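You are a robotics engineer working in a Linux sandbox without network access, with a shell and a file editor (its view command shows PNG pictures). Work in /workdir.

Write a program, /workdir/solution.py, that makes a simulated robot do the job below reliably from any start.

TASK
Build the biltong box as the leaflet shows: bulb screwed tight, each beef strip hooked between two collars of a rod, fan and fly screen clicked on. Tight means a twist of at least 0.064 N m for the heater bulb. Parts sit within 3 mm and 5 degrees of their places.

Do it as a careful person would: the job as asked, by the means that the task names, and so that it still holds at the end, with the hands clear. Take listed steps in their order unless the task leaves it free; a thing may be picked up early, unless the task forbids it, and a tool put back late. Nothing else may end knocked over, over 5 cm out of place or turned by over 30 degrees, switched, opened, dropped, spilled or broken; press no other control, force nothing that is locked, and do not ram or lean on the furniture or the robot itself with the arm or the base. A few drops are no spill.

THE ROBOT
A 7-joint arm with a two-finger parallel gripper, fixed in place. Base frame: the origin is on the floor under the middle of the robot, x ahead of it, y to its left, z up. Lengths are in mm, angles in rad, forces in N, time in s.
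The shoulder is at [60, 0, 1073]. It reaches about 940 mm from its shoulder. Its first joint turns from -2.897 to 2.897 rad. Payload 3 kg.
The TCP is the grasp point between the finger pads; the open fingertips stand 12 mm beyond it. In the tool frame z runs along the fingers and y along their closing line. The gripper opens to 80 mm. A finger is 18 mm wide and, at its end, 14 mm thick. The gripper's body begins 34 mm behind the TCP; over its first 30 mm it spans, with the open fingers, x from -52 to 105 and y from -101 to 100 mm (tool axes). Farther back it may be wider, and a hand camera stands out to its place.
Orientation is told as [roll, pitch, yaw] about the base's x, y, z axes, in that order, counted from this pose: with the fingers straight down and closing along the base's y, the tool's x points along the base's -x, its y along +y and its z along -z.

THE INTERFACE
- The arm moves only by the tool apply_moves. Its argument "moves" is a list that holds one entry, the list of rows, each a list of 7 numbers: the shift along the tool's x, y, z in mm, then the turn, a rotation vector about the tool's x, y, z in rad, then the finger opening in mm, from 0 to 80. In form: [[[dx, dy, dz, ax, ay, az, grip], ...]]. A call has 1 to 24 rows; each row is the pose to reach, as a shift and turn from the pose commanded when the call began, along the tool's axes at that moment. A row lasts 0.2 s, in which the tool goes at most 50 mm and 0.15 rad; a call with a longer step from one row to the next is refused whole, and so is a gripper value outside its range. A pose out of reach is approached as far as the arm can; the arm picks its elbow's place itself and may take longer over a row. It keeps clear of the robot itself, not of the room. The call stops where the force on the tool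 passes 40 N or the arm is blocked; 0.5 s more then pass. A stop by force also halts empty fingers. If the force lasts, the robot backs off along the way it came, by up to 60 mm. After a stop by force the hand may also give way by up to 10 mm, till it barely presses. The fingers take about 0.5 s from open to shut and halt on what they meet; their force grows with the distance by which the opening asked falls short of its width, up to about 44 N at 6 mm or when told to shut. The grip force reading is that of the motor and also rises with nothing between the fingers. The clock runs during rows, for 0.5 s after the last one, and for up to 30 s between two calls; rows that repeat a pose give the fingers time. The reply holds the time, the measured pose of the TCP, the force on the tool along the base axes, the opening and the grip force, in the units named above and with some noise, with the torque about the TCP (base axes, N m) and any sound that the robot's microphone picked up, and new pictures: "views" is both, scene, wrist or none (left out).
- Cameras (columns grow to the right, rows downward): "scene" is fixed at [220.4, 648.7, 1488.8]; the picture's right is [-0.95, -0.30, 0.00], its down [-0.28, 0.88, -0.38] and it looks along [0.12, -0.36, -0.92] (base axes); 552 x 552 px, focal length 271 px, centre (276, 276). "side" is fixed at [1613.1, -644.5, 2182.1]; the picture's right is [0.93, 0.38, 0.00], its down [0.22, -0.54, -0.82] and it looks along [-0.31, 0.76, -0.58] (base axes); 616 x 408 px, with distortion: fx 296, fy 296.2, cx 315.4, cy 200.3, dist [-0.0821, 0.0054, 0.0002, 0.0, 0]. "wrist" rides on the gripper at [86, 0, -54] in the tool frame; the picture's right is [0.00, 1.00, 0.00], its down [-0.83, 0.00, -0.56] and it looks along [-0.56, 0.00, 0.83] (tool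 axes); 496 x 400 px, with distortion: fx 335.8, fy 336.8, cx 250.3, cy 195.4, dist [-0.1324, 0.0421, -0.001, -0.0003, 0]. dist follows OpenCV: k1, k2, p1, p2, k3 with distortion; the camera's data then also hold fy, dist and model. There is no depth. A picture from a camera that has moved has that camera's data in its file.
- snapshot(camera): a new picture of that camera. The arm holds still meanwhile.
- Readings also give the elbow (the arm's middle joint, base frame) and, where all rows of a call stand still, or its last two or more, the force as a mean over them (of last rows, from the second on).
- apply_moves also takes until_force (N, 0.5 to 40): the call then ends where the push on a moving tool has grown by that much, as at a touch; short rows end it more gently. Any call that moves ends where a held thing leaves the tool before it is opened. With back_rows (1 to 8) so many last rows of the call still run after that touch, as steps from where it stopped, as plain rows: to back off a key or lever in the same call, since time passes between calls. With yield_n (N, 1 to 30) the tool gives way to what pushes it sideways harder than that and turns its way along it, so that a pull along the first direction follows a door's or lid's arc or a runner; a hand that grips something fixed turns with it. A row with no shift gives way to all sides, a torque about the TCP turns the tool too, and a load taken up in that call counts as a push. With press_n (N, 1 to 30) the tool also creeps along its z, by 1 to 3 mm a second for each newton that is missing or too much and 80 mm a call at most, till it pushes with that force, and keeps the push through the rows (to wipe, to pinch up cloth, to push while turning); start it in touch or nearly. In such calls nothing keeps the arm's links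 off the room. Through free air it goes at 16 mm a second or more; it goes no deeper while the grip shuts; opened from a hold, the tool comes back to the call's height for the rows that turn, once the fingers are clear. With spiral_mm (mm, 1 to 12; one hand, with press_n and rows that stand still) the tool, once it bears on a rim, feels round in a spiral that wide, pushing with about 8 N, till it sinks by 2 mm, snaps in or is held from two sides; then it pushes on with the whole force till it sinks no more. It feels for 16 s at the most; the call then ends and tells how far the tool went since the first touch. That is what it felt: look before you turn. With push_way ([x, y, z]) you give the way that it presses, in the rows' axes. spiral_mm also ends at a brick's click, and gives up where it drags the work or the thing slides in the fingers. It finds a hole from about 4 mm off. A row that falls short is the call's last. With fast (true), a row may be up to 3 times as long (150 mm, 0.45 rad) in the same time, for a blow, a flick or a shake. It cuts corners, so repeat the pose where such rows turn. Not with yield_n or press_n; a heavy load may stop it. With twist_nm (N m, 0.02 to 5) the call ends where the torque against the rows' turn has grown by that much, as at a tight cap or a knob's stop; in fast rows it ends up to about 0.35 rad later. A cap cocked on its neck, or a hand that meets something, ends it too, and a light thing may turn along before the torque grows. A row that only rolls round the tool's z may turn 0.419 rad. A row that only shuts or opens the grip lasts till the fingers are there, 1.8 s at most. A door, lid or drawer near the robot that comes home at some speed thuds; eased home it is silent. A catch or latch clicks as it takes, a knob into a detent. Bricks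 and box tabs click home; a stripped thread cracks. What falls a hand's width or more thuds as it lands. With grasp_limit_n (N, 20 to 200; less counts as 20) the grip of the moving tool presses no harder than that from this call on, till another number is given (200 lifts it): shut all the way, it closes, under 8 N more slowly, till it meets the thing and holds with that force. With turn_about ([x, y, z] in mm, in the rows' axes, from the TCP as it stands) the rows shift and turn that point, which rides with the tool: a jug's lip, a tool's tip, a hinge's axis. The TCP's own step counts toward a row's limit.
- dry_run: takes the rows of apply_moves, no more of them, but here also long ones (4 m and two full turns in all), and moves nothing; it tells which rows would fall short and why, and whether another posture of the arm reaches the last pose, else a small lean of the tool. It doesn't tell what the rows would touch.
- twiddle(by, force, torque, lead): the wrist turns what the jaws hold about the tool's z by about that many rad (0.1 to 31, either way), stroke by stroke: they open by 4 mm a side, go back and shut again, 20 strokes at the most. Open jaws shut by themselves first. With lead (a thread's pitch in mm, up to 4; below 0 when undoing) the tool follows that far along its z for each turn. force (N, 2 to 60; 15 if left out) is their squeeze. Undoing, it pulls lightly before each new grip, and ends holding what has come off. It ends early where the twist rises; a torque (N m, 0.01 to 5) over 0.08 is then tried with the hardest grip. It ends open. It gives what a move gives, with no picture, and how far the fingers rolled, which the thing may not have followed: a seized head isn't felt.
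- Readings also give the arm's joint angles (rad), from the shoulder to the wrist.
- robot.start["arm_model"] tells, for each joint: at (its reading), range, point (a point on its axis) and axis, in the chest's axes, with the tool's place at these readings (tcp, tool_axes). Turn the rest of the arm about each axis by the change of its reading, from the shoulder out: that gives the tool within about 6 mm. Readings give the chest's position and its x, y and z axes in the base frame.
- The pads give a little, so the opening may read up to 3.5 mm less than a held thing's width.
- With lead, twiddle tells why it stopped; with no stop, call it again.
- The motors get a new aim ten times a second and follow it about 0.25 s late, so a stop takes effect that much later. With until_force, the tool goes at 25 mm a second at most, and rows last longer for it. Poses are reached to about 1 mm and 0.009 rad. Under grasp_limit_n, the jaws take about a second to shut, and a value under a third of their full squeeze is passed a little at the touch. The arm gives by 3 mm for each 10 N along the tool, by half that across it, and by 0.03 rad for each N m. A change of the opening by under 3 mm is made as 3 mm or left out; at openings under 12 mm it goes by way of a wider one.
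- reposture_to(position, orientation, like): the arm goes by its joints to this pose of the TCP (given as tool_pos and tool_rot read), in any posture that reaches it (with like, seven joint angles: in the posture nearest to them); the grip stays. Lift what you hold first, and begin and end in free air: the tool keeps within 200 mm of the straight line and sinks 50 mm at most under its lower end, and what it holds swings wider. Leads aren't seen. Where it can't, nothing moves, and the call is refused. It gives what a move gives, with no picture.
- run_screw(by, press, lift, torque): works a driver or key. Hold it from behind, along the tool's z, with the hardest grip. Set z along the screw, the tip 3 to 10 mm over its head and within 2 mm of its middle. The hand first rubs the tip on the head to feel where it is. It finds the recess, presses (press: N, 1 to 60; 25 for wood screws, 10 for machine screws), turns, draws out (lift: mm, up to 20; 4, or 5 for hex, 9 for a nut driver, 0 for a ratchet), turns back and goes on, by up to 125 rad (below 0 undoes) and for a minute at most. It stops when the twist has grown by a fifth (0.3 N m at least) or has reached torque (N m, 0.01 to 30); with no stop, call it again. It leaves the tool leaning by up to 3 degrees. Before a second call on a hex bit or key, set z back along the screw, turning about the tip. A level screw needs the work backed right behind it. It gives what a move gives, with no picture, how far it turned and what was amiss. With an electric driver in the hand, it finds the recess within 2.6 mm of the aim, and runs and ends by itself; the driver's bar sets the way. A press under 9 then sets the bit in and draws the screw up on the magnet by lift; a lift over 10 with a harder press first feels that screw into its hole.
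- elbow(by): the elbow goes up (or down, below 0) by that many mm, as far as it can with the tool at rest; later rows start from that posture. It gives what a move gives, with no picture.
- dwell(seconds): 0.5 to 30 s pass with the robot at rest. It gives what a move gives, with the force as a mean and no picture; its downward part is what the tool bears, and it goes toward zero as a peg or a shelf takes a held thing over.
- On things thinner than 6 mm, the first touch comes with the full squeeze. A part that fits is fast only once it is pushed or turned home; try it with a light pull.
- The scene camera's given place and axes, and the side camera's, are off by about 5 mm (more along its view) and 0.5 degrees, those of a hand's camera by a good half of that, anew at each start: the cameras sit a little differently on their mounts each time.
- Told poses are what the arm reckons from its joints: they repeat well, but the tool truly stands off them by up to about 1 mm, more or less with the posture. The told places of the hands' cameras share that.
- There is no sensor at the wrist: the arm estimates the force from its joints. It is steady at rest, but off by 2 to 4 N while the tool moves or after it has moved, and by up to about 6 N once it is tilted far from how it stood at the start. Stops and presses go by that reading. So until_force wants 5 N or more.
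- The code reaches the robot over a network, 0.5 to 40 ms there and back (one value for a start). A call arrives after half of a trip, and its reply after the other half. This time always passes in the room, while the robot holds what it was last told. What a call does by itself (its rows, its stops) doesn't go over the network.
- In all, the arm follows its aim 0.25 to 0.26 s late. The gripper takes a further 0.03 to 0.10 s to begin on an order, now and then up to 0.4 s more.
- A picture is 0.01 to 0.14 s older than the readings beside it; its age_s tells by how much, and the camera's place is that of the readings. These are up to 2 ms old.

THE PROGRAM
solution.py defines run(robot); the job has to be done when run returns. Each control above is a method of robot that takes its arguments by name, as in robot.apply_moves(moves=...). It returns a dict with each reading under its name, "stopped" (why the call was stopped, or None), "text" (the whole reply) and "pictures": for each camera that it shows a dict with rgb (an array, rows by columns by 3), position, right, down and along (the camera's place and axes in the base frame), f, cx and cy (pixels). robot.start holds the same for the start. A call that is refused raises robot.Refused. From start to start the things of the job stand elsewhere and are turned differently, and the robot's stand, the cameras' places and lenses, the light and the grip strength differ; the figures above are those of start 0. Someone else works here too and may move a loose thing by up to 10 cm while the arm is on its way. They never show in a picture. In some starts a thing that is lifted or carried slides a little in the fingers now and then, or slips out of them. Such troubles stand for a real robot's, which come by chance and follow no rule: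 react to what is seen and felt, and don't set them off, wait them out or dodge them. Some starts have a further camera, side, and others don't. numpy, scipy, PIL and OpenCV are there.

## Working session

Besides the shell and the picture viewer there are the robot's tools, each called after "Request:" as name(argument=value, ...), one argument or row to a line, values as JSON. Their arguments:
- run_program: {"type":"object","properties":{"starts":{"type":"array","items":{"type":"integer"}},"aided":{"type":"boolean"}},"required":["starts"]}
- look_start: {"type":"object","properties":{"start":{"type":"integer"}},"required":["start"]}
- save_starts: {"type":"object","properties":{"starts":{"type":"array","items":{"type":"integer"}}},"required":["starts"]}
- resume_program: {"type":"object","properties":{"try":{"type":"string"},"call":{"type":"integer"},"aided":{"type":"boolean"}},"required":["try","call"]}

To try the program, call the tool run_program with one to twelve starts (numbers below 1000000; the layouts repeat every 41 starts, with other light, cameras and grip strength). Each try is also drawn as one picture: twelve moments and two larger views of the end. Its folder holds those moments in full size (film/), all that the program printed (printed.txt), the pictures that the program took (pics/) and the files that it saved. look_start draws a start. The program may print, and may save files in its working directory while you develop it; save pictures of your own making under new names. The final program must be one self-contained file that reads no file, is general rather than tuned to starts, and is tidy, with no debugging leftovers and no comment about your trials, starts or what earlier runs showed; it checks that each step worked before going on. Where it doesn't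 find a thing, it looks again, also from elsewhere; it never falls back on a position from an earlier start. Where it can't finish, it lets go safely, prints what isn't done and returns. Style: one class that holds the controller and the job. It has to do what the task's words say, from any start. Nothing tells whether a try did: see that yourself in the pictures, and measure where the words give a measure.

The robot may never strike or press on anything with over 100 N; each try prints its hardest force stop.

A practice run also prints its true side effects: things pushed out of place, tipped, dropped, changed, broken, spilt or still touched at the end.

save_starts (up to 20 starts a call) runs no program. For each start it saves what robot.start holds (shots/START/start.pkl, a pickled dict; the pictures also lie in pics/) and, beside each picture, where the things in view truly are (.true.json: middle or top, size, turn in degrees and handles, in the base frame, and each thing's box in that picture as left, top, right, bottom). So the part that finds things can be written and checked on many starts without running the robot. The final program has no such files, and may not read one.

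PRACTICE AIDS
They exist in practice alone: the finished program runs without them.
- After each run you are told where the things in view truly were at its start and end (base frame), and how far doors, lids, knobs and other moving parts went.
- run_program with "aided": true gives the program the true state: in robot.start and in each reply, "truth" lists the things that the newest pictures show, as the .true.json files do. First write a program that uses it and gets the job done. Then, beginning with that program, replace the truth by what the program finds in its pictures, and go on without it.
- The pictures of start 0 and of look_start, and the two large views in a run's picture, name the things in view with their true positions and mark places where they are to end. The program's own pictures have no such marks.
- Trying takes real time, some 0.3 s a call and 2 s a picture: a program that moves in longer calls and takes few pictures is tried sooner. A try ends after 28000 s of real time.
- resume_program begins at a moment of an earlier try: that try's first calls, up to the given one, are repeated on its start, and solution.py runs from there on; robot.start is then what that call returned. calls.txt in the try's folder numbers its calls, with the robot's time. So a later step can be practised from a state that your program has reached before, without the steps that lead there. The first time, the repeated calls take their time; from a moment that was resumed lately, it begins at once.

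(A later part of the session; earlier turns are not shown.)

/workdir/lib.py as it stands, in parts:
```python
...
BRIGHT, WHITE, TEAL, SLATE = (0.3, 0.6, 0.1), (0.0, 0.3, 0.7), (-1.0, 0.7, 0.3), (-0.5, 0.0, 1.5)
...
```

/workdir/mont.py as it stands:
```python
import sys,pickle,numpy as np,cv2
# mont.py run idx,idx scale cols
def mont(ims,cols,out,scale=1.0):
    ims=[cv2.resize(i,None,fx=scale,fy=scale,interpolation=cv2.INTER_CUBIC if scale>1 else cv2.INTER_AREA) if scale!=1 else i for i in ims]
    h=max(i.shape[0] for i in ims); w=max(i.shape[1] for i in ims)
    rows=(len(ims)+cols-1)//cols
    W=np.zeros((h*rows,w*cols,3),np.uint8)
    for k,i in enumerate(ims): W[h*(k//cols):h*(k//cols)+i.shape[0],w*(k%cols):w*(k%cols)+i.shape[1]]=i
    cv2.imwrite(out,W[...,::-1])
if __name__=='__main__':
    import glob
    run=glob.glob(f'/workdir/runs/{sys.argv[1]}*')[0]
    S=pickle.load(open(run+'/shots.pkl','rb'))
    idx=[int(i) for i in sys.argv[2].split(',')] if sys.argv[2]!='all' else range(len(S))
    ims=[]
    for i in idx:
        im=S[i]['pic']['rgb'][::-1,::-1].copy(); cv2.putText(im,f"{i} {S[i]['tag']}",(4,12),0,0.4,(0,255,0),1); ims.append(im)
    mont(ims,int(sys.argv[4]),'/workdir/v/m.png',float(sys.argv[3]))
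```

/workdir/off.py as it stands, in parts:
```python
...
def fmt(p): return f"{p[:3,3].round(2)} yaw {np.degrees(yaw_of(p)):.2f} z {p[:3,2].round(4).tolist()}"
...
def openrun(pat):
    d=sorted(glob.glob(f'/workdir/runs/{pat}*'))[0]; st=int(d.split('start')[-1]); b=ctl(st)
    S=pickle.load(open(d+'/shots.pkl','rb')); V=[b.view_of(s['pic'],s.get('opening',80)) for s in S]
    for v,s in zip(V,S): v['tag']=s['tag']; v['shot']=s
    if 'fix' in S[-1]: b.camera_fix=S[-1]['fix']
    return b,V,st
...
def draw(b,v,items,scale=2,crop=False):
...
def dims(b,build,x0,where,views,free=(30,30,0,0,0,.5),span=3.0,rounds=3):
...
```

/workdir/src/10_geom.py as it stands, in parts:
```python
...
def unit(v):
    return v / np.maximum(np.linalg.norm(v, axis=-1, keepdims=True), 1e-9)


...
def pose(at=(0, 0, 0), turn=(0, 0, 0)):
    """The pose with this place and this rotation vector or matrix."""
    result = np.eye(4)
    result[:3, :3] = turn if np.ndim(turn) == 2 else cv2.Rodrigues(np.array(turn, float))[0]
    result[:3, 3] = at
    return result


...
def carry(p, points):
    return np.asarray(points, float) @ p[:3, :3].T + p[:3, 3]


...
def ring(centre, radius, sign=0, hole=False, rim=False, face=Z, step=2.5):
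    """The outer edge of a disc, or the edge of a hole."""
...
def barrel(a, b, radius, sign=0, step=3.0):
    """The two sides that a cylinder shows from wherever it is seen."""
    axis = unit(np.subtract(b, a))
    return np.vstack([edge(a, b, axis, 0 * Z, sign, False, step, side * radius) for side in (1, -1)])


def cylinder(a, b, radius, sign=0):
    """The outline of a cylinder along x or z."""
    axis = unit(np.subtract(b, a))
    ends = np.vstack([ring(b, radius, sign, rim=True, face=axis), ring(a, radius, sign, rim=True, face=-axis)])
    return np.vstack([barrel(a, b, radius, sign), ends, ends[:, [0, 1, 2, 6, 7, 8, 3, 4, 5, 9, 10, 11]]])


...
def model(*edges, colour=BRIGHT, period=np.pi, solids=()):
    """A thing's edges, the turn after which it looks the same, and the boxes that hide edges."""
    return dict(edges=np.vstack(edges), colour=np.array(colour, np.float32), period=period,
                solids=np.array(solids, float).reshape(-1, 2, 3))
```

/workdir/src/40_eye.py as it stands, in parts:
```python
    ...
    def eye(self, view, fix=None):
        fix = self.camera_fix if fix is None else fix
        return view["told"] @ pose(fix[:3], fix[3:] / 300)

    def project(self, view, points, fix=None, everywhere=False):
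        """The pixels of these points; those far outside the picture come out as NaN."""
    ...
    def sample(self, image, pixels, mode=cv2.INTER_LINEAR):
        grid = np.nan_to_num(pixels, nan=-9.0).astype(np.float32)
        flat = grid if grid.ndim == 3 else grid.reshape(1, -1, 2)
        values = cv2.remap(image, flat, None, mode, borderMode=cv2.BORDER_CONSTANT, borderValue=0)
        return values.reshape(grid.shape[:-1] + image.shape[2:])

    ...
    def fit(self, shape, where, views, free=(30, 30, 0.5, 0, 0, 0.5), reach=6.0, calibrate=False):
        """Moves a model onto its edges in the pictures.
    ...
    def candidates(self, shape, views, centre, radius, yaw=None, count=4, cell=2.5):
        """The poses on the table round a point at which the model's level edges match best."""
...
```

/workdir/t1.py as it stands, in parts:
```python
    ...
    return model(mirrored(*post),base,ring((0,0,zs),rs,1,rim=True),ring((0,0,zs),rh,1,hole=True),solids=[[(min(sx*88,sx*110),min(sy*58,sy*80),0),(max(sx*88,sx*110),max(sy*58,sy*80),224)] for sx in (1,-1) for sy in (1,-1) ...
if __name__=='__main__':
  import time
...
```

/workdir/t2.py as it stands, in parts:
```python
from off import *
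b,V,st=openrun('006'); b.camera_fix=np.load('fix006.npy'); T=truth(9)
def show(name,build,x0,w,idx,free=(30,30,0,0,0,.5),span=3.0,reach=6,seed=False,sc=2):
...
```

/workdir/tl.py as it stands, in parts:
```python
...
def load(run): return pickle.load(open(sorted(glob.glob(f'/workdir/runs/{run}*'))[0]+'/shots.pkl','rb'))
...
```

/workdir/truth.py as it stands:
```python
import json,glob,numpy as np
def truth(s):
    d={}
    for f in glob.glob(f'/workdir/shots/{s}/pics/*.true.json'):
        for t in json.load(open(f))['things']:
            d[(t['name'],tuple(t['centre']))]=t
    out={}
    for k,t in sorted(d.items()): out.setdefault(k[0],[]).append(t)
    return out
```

View /workdir/start0/pics/000_scene.png

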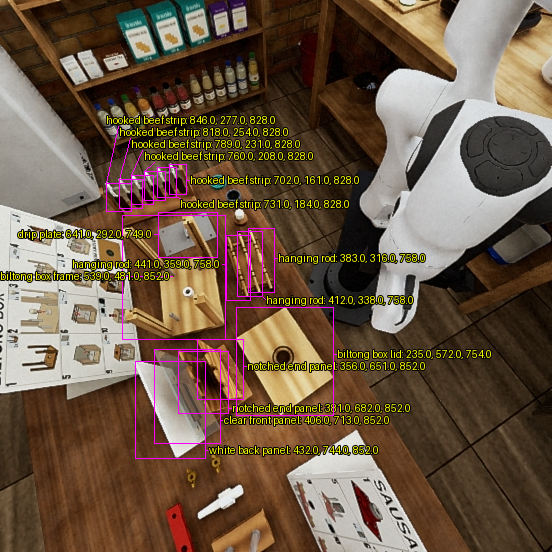

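```bash
cd /workdir && ls runs runs/006_start9 && python3 mont.py 006 0,5,8,9,10,11,13,14,15,17,18,21 1 4 && python3 -c "
from truth import truth
for k,v in truth(9).items():
    for t in v: print({a:b for a,b in t.items() if a!='box'})
"
```

```text
runs:
002_start1
003_start0
004_start0
005_start0
006_start9
007_start9
008_start1
008_start10
008_start14
008_start18
008_start3
008_start4

runs/006_start9:
calls.txt
film
film.png
pics
printed.txt
shots.pkl
solution.py
{'name': 'biltong box frame', 'centre': [490.0, 347.0, 852.0], 'size': [220.0, 163.0, 224.0], 'yaw': -51.0, 'tilt': 0, 'foot_top_z': [740.0, 964.0]}
{'name': 'biltong box lid', 'centre': [161.0, 476.0, 754.0], 'size': [220.0, 160.0, 28.0], 'yaw': -44.0, 'tilt': 0, 'foot_top_z': [740.0, 768.0]}
{'name': 'clear front panel', 'centre': [361.0, 596.0, 852.0], 'size': [189.0, 4.0, 200.0], 'yaw': -15.0, 'tilt': 1, 'foot_top_z': [752.0, 952.0]}
{'name': 'drip plate', 'centre': [626.0, 209.0, 749.0], 'size': [166.0, 106.0, 19.0], 'yaw': 47.0, 'tilt': 0, 'foot_top_z': [740.0, 759.0]}
{'name': 'hanging rod', 'centre': [313.0, 217.0, 758.0], 'size': [222.0, 14.0, 14.0], 'yaw': -28.0, 'tilt': 7, 'foot_top_z': [750.0, 766.0]}
{'name': 'hanging rod', 'centre': [330.0, 248.0, 758.0], 'size': [222.0, 14.0, 14.0], 'yaw': -28.0, 'tilt': 7, 'foot_top_z': [750.0, 766.0]}
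{'name': 'hanging rod', 'centre': [347.0, 280.0, 758.0], 'size': [222.0, 14.0, 14.0], 'yaw': -28.0, 'tilt': 7, 'foot_top_z': [750.0, 766.0]}
{'name': 'hooked beef strip', 'centre': [656.0, 48.0, 828.0], 'size': [24.0, 19.0, 120.0], 'yaw': 50.0, 'tilt': 0, 'foot_top_z': [768.0, 888.0]}
{'name': 'hooked beef strip', 'centre': [679.0, 76.0, 828.0], 'size': [24.0, 19.0, 120.0], 'yaw': 50.0, 'tilt': 0, 'foot_top_z': [768.0, 888.0]}
{'name': 'hooked beef strip', 'centre': [703.0, 104.0, 828.0], 'size': [24.0, 19.0, 120.0], 'yaw': 50.0, 'tilt': 0, 'foot_top_z': [768.0, 888.0]}
{'name': 'hooked beef strip', 'centre': [727.0, 133.0, 828.0], 'size': [24.0, 19.0, 120.0], 'yaw': 50.0, 'tilt': 0, 'foot_top_z': [768.0, 888.0]}
{'name': 'hooked beef strip', 'centre': [750.0, 161.0, 828.0], 'size': [24.0, 19.0, 120.0], 'yaw': 50.0, 'tilt': 0, 'foot_top_z': [768.0, 888.0]}
{'name': 'hooked beef strip', 'centre': [774.0, 190.0, 828.0], 'size': [24.0, 19.0, 120.0], 'yaw': 50.0, 'tilt': 0, 'foot_top_z': [768.0, 888.0]}
{'name': 'notched end panel', 'centre': [340.0, 519.0, 852.0], 'size': [129.0, 4.0, 200.0], 'yaw': -15.0, 'tilt': 1, 'foot_top_z': [752.0, 952.0]}
{'name': 'notched end panel', 'centre': [350.0, 558.0, 852.0], 'size': [129.0, 4.0, 200.0], 'yaw': -15.0, 'tilt': 1, 'foot_top_z': [752.0, 952.0]}
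{'name': 'white back panel', 'centre': [372.0, 635.0, 852.0], 'size': [189.0, 4.0, 200.0], 'yaw': -15.0, 'tilt': 1, 'foot_top_z': [752.0, 952.0]}
```

View /workdir/v/m.png

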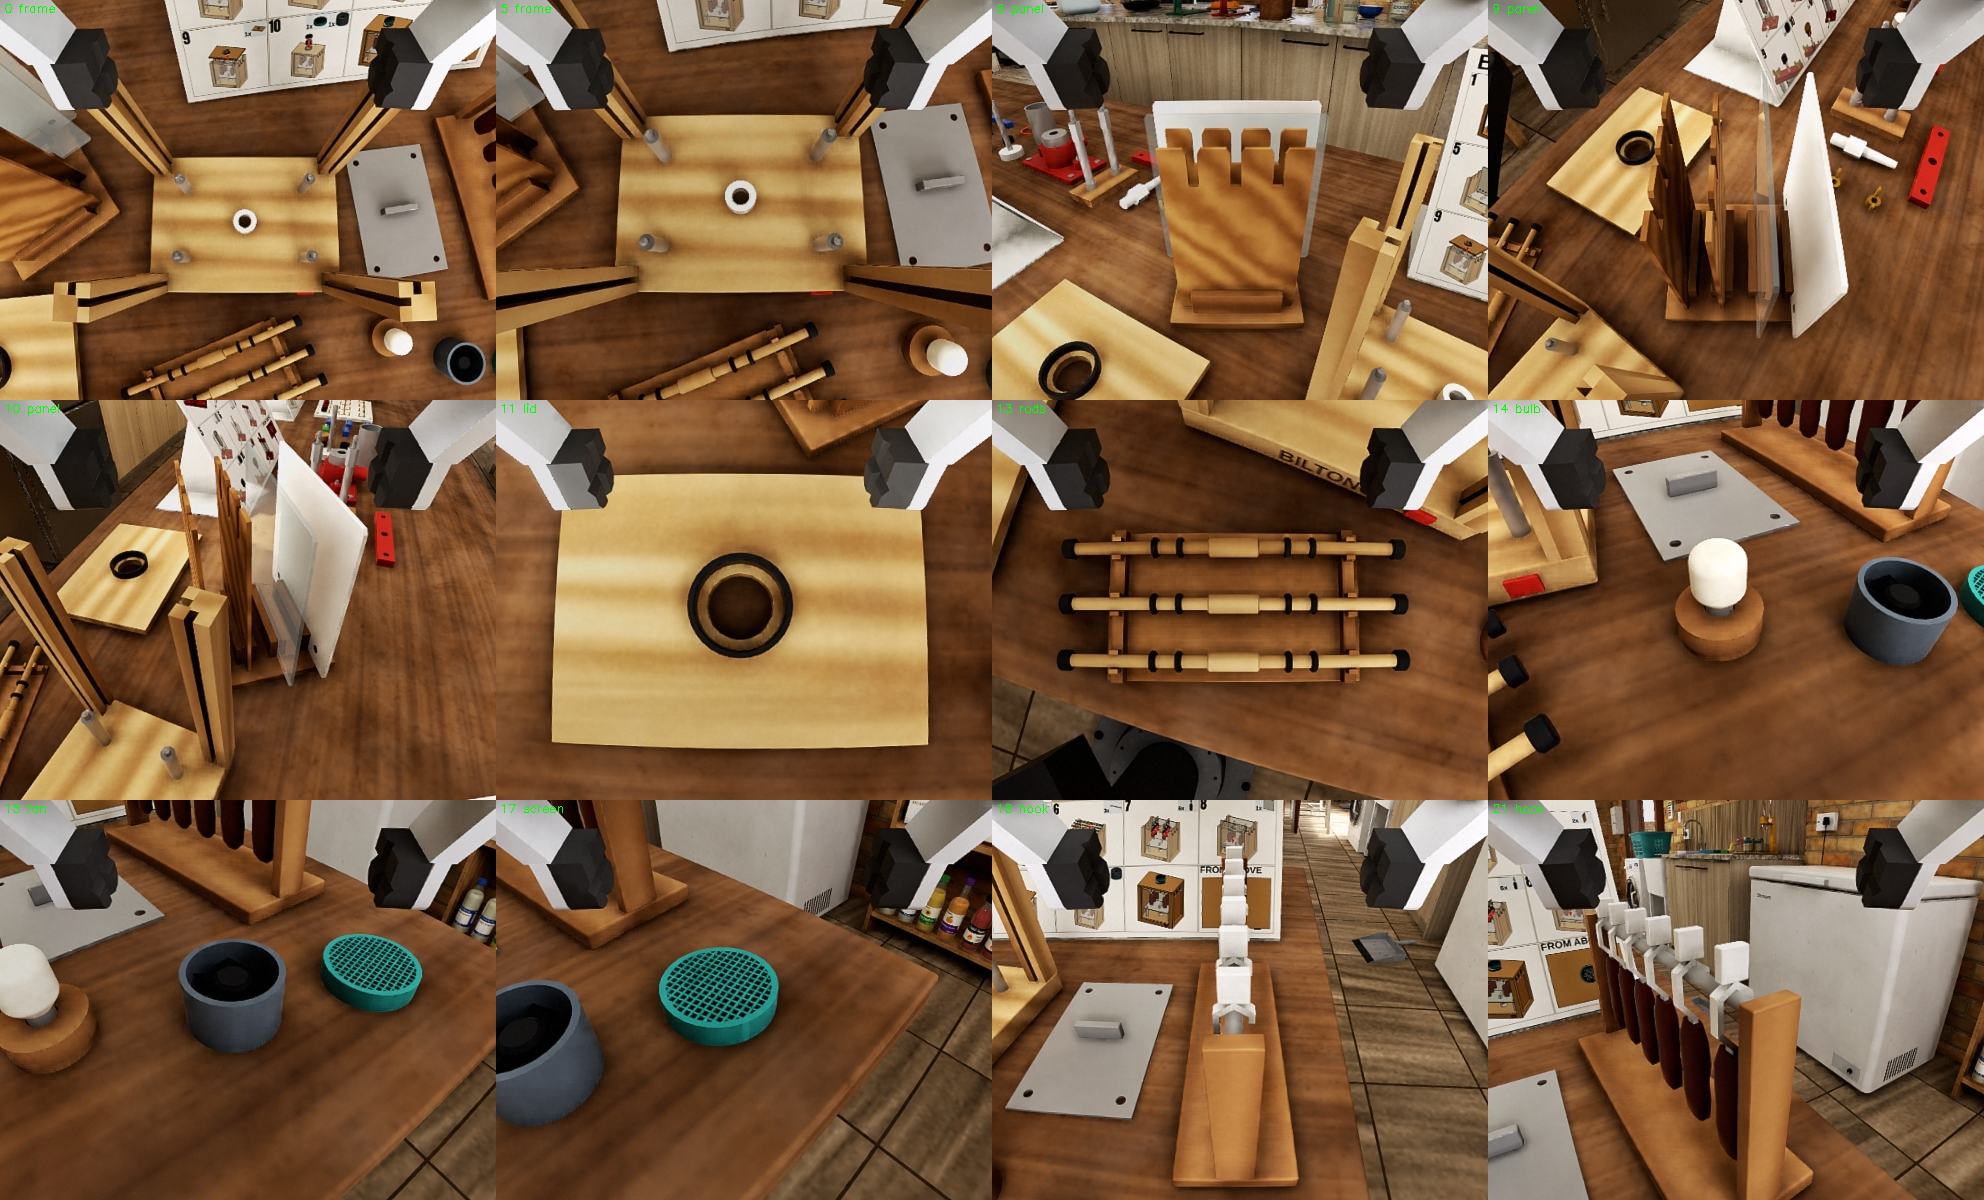

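```bash
cd /workdir && cat > t3.py <<'EOF'
from off import *
b,V,st=openrun('006'); b.camera_fix=np.load('fix006.npy')
def rectv(v,o,eu,ev,ur,vr,size=480,tick=5,gain=1.0):
    s=size/max(ur[1]-ur[0],vr[1]-vr[0]); W=int((ur[1]-ur[0])*s);H=int((vr[1]-vr[0])*s)
    u=ur[0]+np.arange(W)/s; w=vr[1]-np.arange(H)/s
    P=np.array(o,float)+u[None,:,None]*np.array(eu)+w[:,None,None]*np.array(ev)
    im=np.clip(b.sample(v['rgb'],b.project(v,P),cv2.INTER_CUBIC),0,255)
    im=(255*(im/255.)**(1/gain)).astype(np.uint8)
    for a in np.arange(np.ceil(ur[0]/tick)*tick,ur[1],tick):
        for c in np.arange(np.ceil(vr[0]/tick)*tick,vr[1],tick): cv2.circle(im,(int(round((a-ur[0])*s)),int(round((vr[1]-c)*s))),1,(0,120,255),-1)
        if round(a/tick)%2==0: cv2.putText(im,f'{a:.0f}',(int((a-ur[0])*s)-8,H-3),0,0.38,(0,255,0),1)
    for c in np.arange(np.ceil(vr[0]/tick)*tick,vr[1],tick):
        if round(c/tick)%2==0: cv2.putText(im,f'{c:.0f}',(0,int((vr[1]-c)*s)+4),0,0.38,(0,255,0),1)
    return im
def facing(v,c,ur,vr,**k):
    d=unit((np.array(c,float)-b.eye(v)[:3,3])*[1,1,0]); return rectv(v,[c[0],c[1],740],np.cross(d,Z),Z,ur,vr,**k)
if __name__=='__main__':
  ims=[facing(V[i],(491,121,740),(-35,35),(-10,75),gain=1.3) for i in (14,15,16,5,4)]
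  ims+=[facing(V[i],(555,-34,740),(-35,35),(-20,50),gain=1.3) for i in (17,15,16)]
  for i in (14,15,16,5,4): print(b.eye(V[i])[:3,3])
  mont(ims,4,'v/m.png')
EOF
python3 t3.py; cat runs/006_start9/printed.txt | head -40
```

```text
[384.79  82.64 873.96]
[407.78  18.94 864.76]
[497.08  34.63 907.59]
[ 450.06  313.43 1054.67]
[ 282.72  178.53 1118.15]
no ik panel
no ik rods
```

View /workdir/v/m.png

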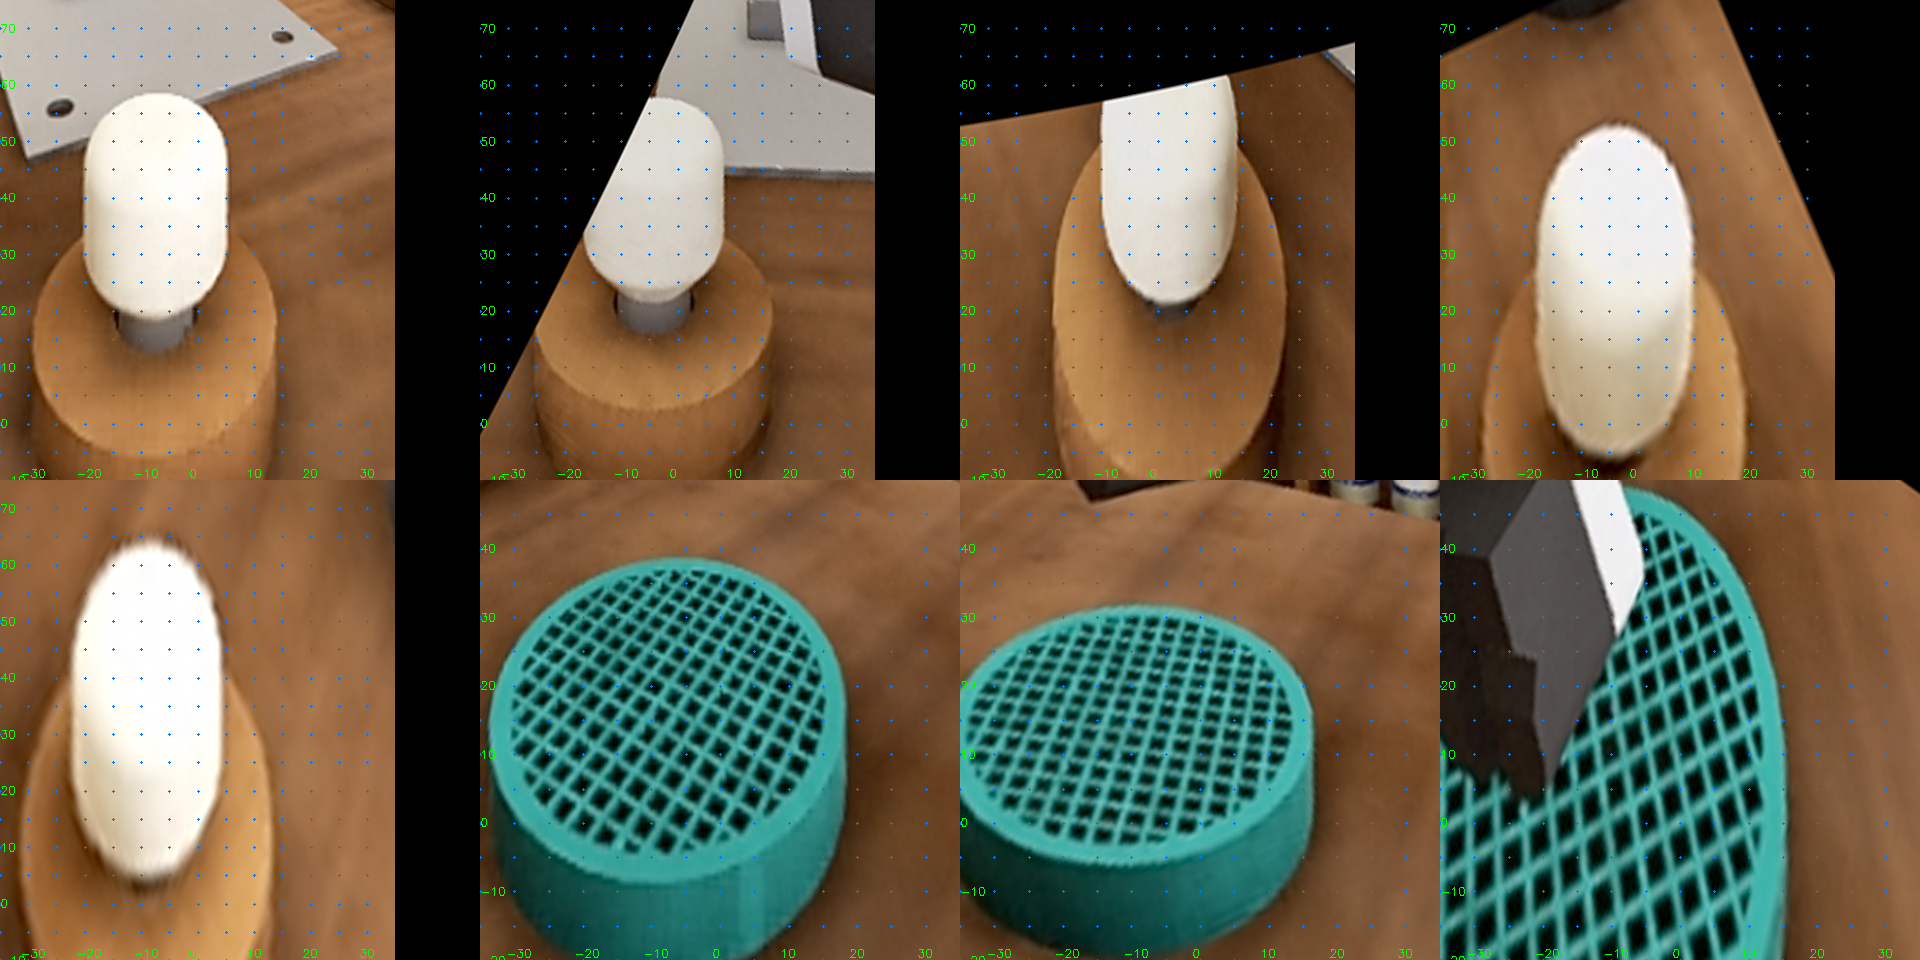

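```bash
cd /workdir && cat > t2.py <<'EOF'
from off import *
b,V,st=openrun('006'); b.camera_fix=np.load('fix006.npy'); T=truth(9)
def show(name,build,x0,w,idx,free=(30,30,0,0,0,.5),span=3.0,reach=6,seed=False,sc=2,n=2):
    vs=[V[i] for i in idx]
    if seed: w=b.candidates(build(*x0),vs,w[:3,3],30,count=1)[0]
    w,q=b.fit(build(*x0),w,vs,free,reach); x,w,q=dims(b,build,x0,w,vs,free,span); print(name,x,fmt(w),round(q,2))
    return [draw(b,v,[(build(*x),w)],sc,400) for v in vs[:n]]
if __name__=='__main__':
  ims=[]
  def bulb(r,rt,zt,rb,zb): return model(barrel((0,0,zb+3),(0,0,zt-3),r,1),ring((0,0,zt),rt,1,rim=True),cylinder((0,0,zb),(0,0,99),rb,1)[(lambda e:(e[:,2]==zb))(cylinder((0,0,zb),(0,0,99),rb,1))],colour=WHITE,period=0)
  ims+=show('bulb',bulb,[12.5,11.5,48,11.5,32],pose((486,127,740)),[14,5,4,0,15,16],(30,30,0,0,0,0),span=4,reach=8,n=3)
  def hold(r,h): return model(cylinder((0,0,0),(0,0,h),r,0),period=0)
  ims+=show('holder',hold,[21,20],pose((486,127,740)),[14,16,15,4,5],(30,30,0,0,0,0),span=4,reach=8)[:1]
  def scr(r,h): return model(cylinder((0,0,0),(0,0,h),r,1),colour=TEAL,period=0)
  ims+=show('screen',scr,[26,14],pose((559,-27,740)),[17,15,16,19],(30,30,0,0,0,0),reach=8)
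  def fan(r,h,ri): return model(cylinder((0,0,0),(0,0,h),r,1),ring((0,0,h),ri,1,hole=True),colour=SLATE,period=0)
  ims+=show('fan',fan,[24,30,21],pose((510,40,740)),[15,16,14,0,19],(30,30,0,0,0,0),reach=8,seed=True)
  mont(ims,4,'v/m.png')
EOF
python3 t2.py; python3 - <<'EOF'
import sys; sys.path.insert(0,'/workdir')
from truth import truth
for s in range(20):
    for k,v in truth(s).items():
        if any(w in k for w in ('bulb','fan','screen')): print(s,k,v[0]['size'],v[0]['foot_top_z'])
EOF
```

```text
bulb [ 9.86 13.98 48.   13.1  31.52] [489.82 129.26 740.  ] yaw 0.00 z [0.0, 0.0, 1.0] 0.29
holder [21.59 16.67] [492.21 129.57 740.  ] yaw 0.00 z [0.0, 0.0, 1.0] 0.6
screen [26.78 13.14] [563.71 -26.02 740.  ] yaw 0.00 z [0.0, 0.0, 1.0] 0.75
fan [24.12 29.5  20.92] [522.94  44.52 740.  ] yaw 0.00 z [0.0, 0.0, 1.0] 0.87
```

View /workdir/v/m.png

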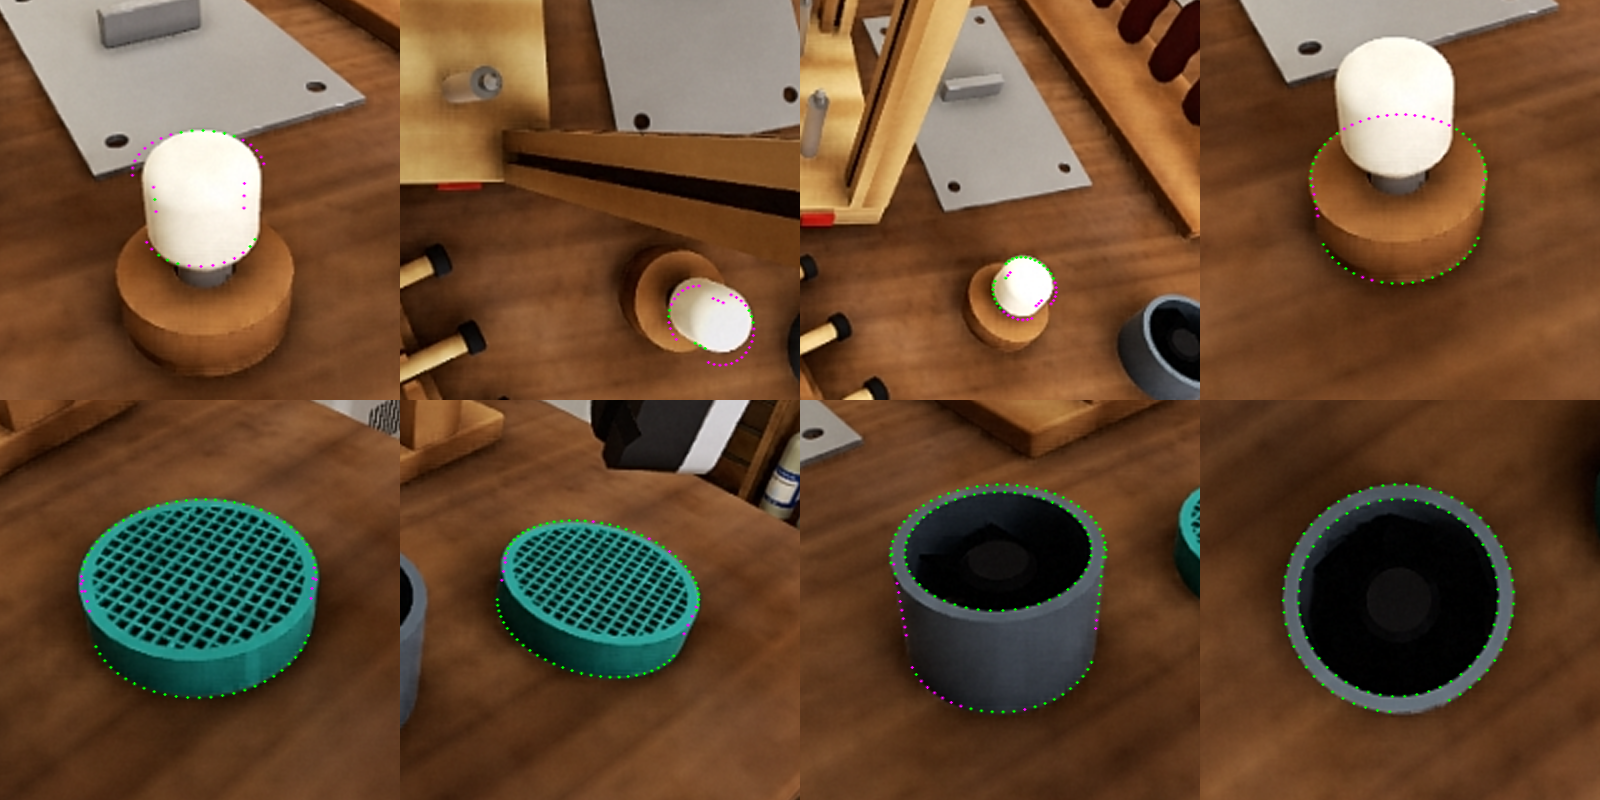

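```bash
cd /workdir && cat > t4.py <<'EOF'
from t2 import *
from t3 import facing,rectv
ims=[facing(V[i],(492.2,129.6,740),(-35,35),(-10,75),gain=1.0) for i in (14,15)]
def bulb(r,rt,zt,rb,zb): return model(barrel((0,0,zb+3),(0,0,zt-3),r,1),ring((0,0,zt),rt,1,rim=True),cylinder((0,0,zb),(0,0,99),rb,1)[(lambda e:(e[:,2]==zb))(cylinder((0,0,zb),(0,0,99),rb,1))],colour=WHITE,period=0)
ims+=show('bulb',bulb,[13,12,46,12,28],pose((492.2,129.6,740)),[14,5,4,0,15,16],(30,30,0,0,0,0),span=3,reach=4,n=6)
mont(ims,4,'v/m.png')
EOF
python3 t4.py; grep -o '"name": "[a-z ]*"' -h shots/*/pics/*.true.json | sort | uniq -c; python3 -c "
import json;d=json.load(open('/workdir/shots/0/pics/000_scene.true.json'));print({k:(v if k!='things' else 0) for k,v in d.items()})"; ls shots/0/pics
```

```text
bulb [13.08 12.42 46.86 12.5  27.22] [492.72 129.87 740.  ] yaw 0.00 z [0.0, 0.0, 1.0] 0.94
     59 "name": "biltong box frame"
     59 "name": "biltong box lid"
     59 "name": "clear front panel"
     59 "name": "drip plate"
    177 "name": "hanging rod"
    354 "name": "hooked beef strip"
    118 "name": "notched end panel"
     59 "name": "white back panel"
{'time_s': 0.0, 'things': 0}
000_scene.json
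000_scene.png
000_scene.true.json
000_side.json
000_side.png
000_side.true.json
000_wrist.json
000_wrist.png
000_wrist.true.json
```

View /workdir/v/m.png

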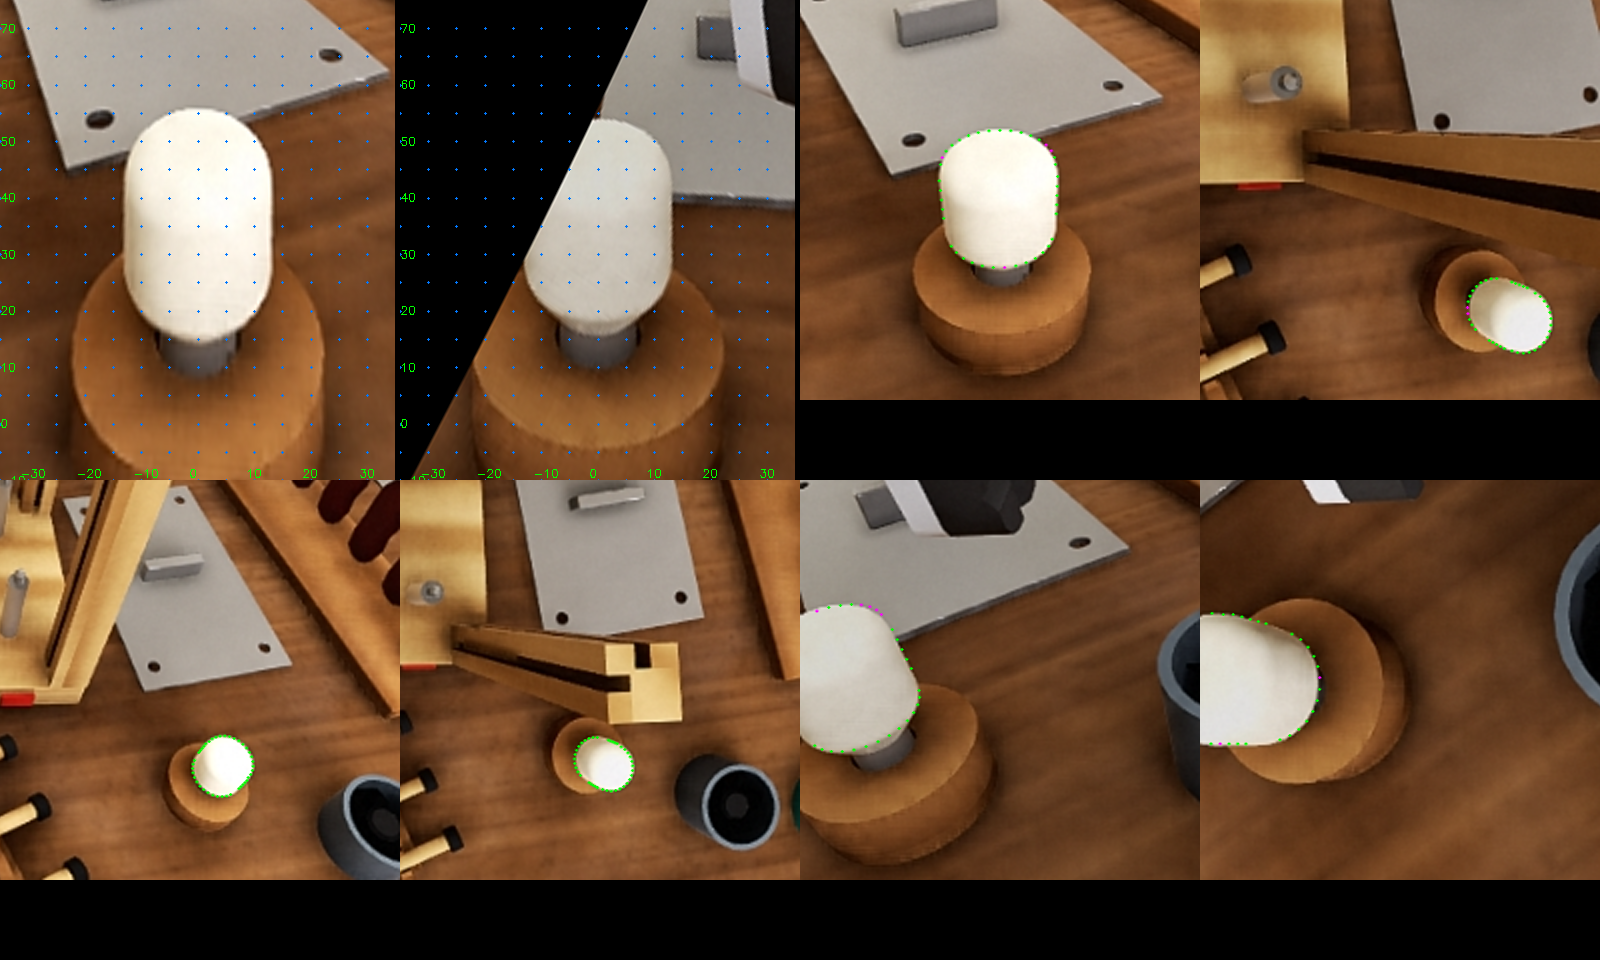

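```bash
cd /workdir && cat > t4.py <<'EOF'
from t2 import *
from t3 import facing,rectv
W=tp(T['white back panel'][0]); E=tp(T['notched end panel'][0])
ex,ey=W[:3,0],W[:3,1]
ims=[rectv(V[9],carry(W,(94.5,0,0)),ey,Z,(-55,25),(-5,75),gain=1.3),rectv(V[10],carry(W,(94.5,0,0)),ey,Z,(-55,25),(-5,75),gain=1.3),
 rectv(V[9],carry(W,(0,2,0)),ex,Z,(40,120),(-5,75),gain=1.0),rectv(V[10],carry(W,(0,2,0)),ex,Z,(40,120),(-5,75),gain=1.0),
 rectv(V[8],carry(E,(0,-2,0)),ex,Z,(-80,0),(-5,75),gain=1.3),rectv(V[8],carry(E,(0,-2,0)),ex,Z,(0,80),(-5,75),gain=1.3),
 rectv(V[8],carry(E,(0,-2,0)),ex,Z,(-10,70),(160,240),gain=1.3),rectv(V[8],carry(W,(0,-2,0)),ex,Z,(30,110),(160,240),gain=1.0)]
mont(ims,4,'v/m.png')
EOF
python3 t4.py
```

```text
(no output)
```

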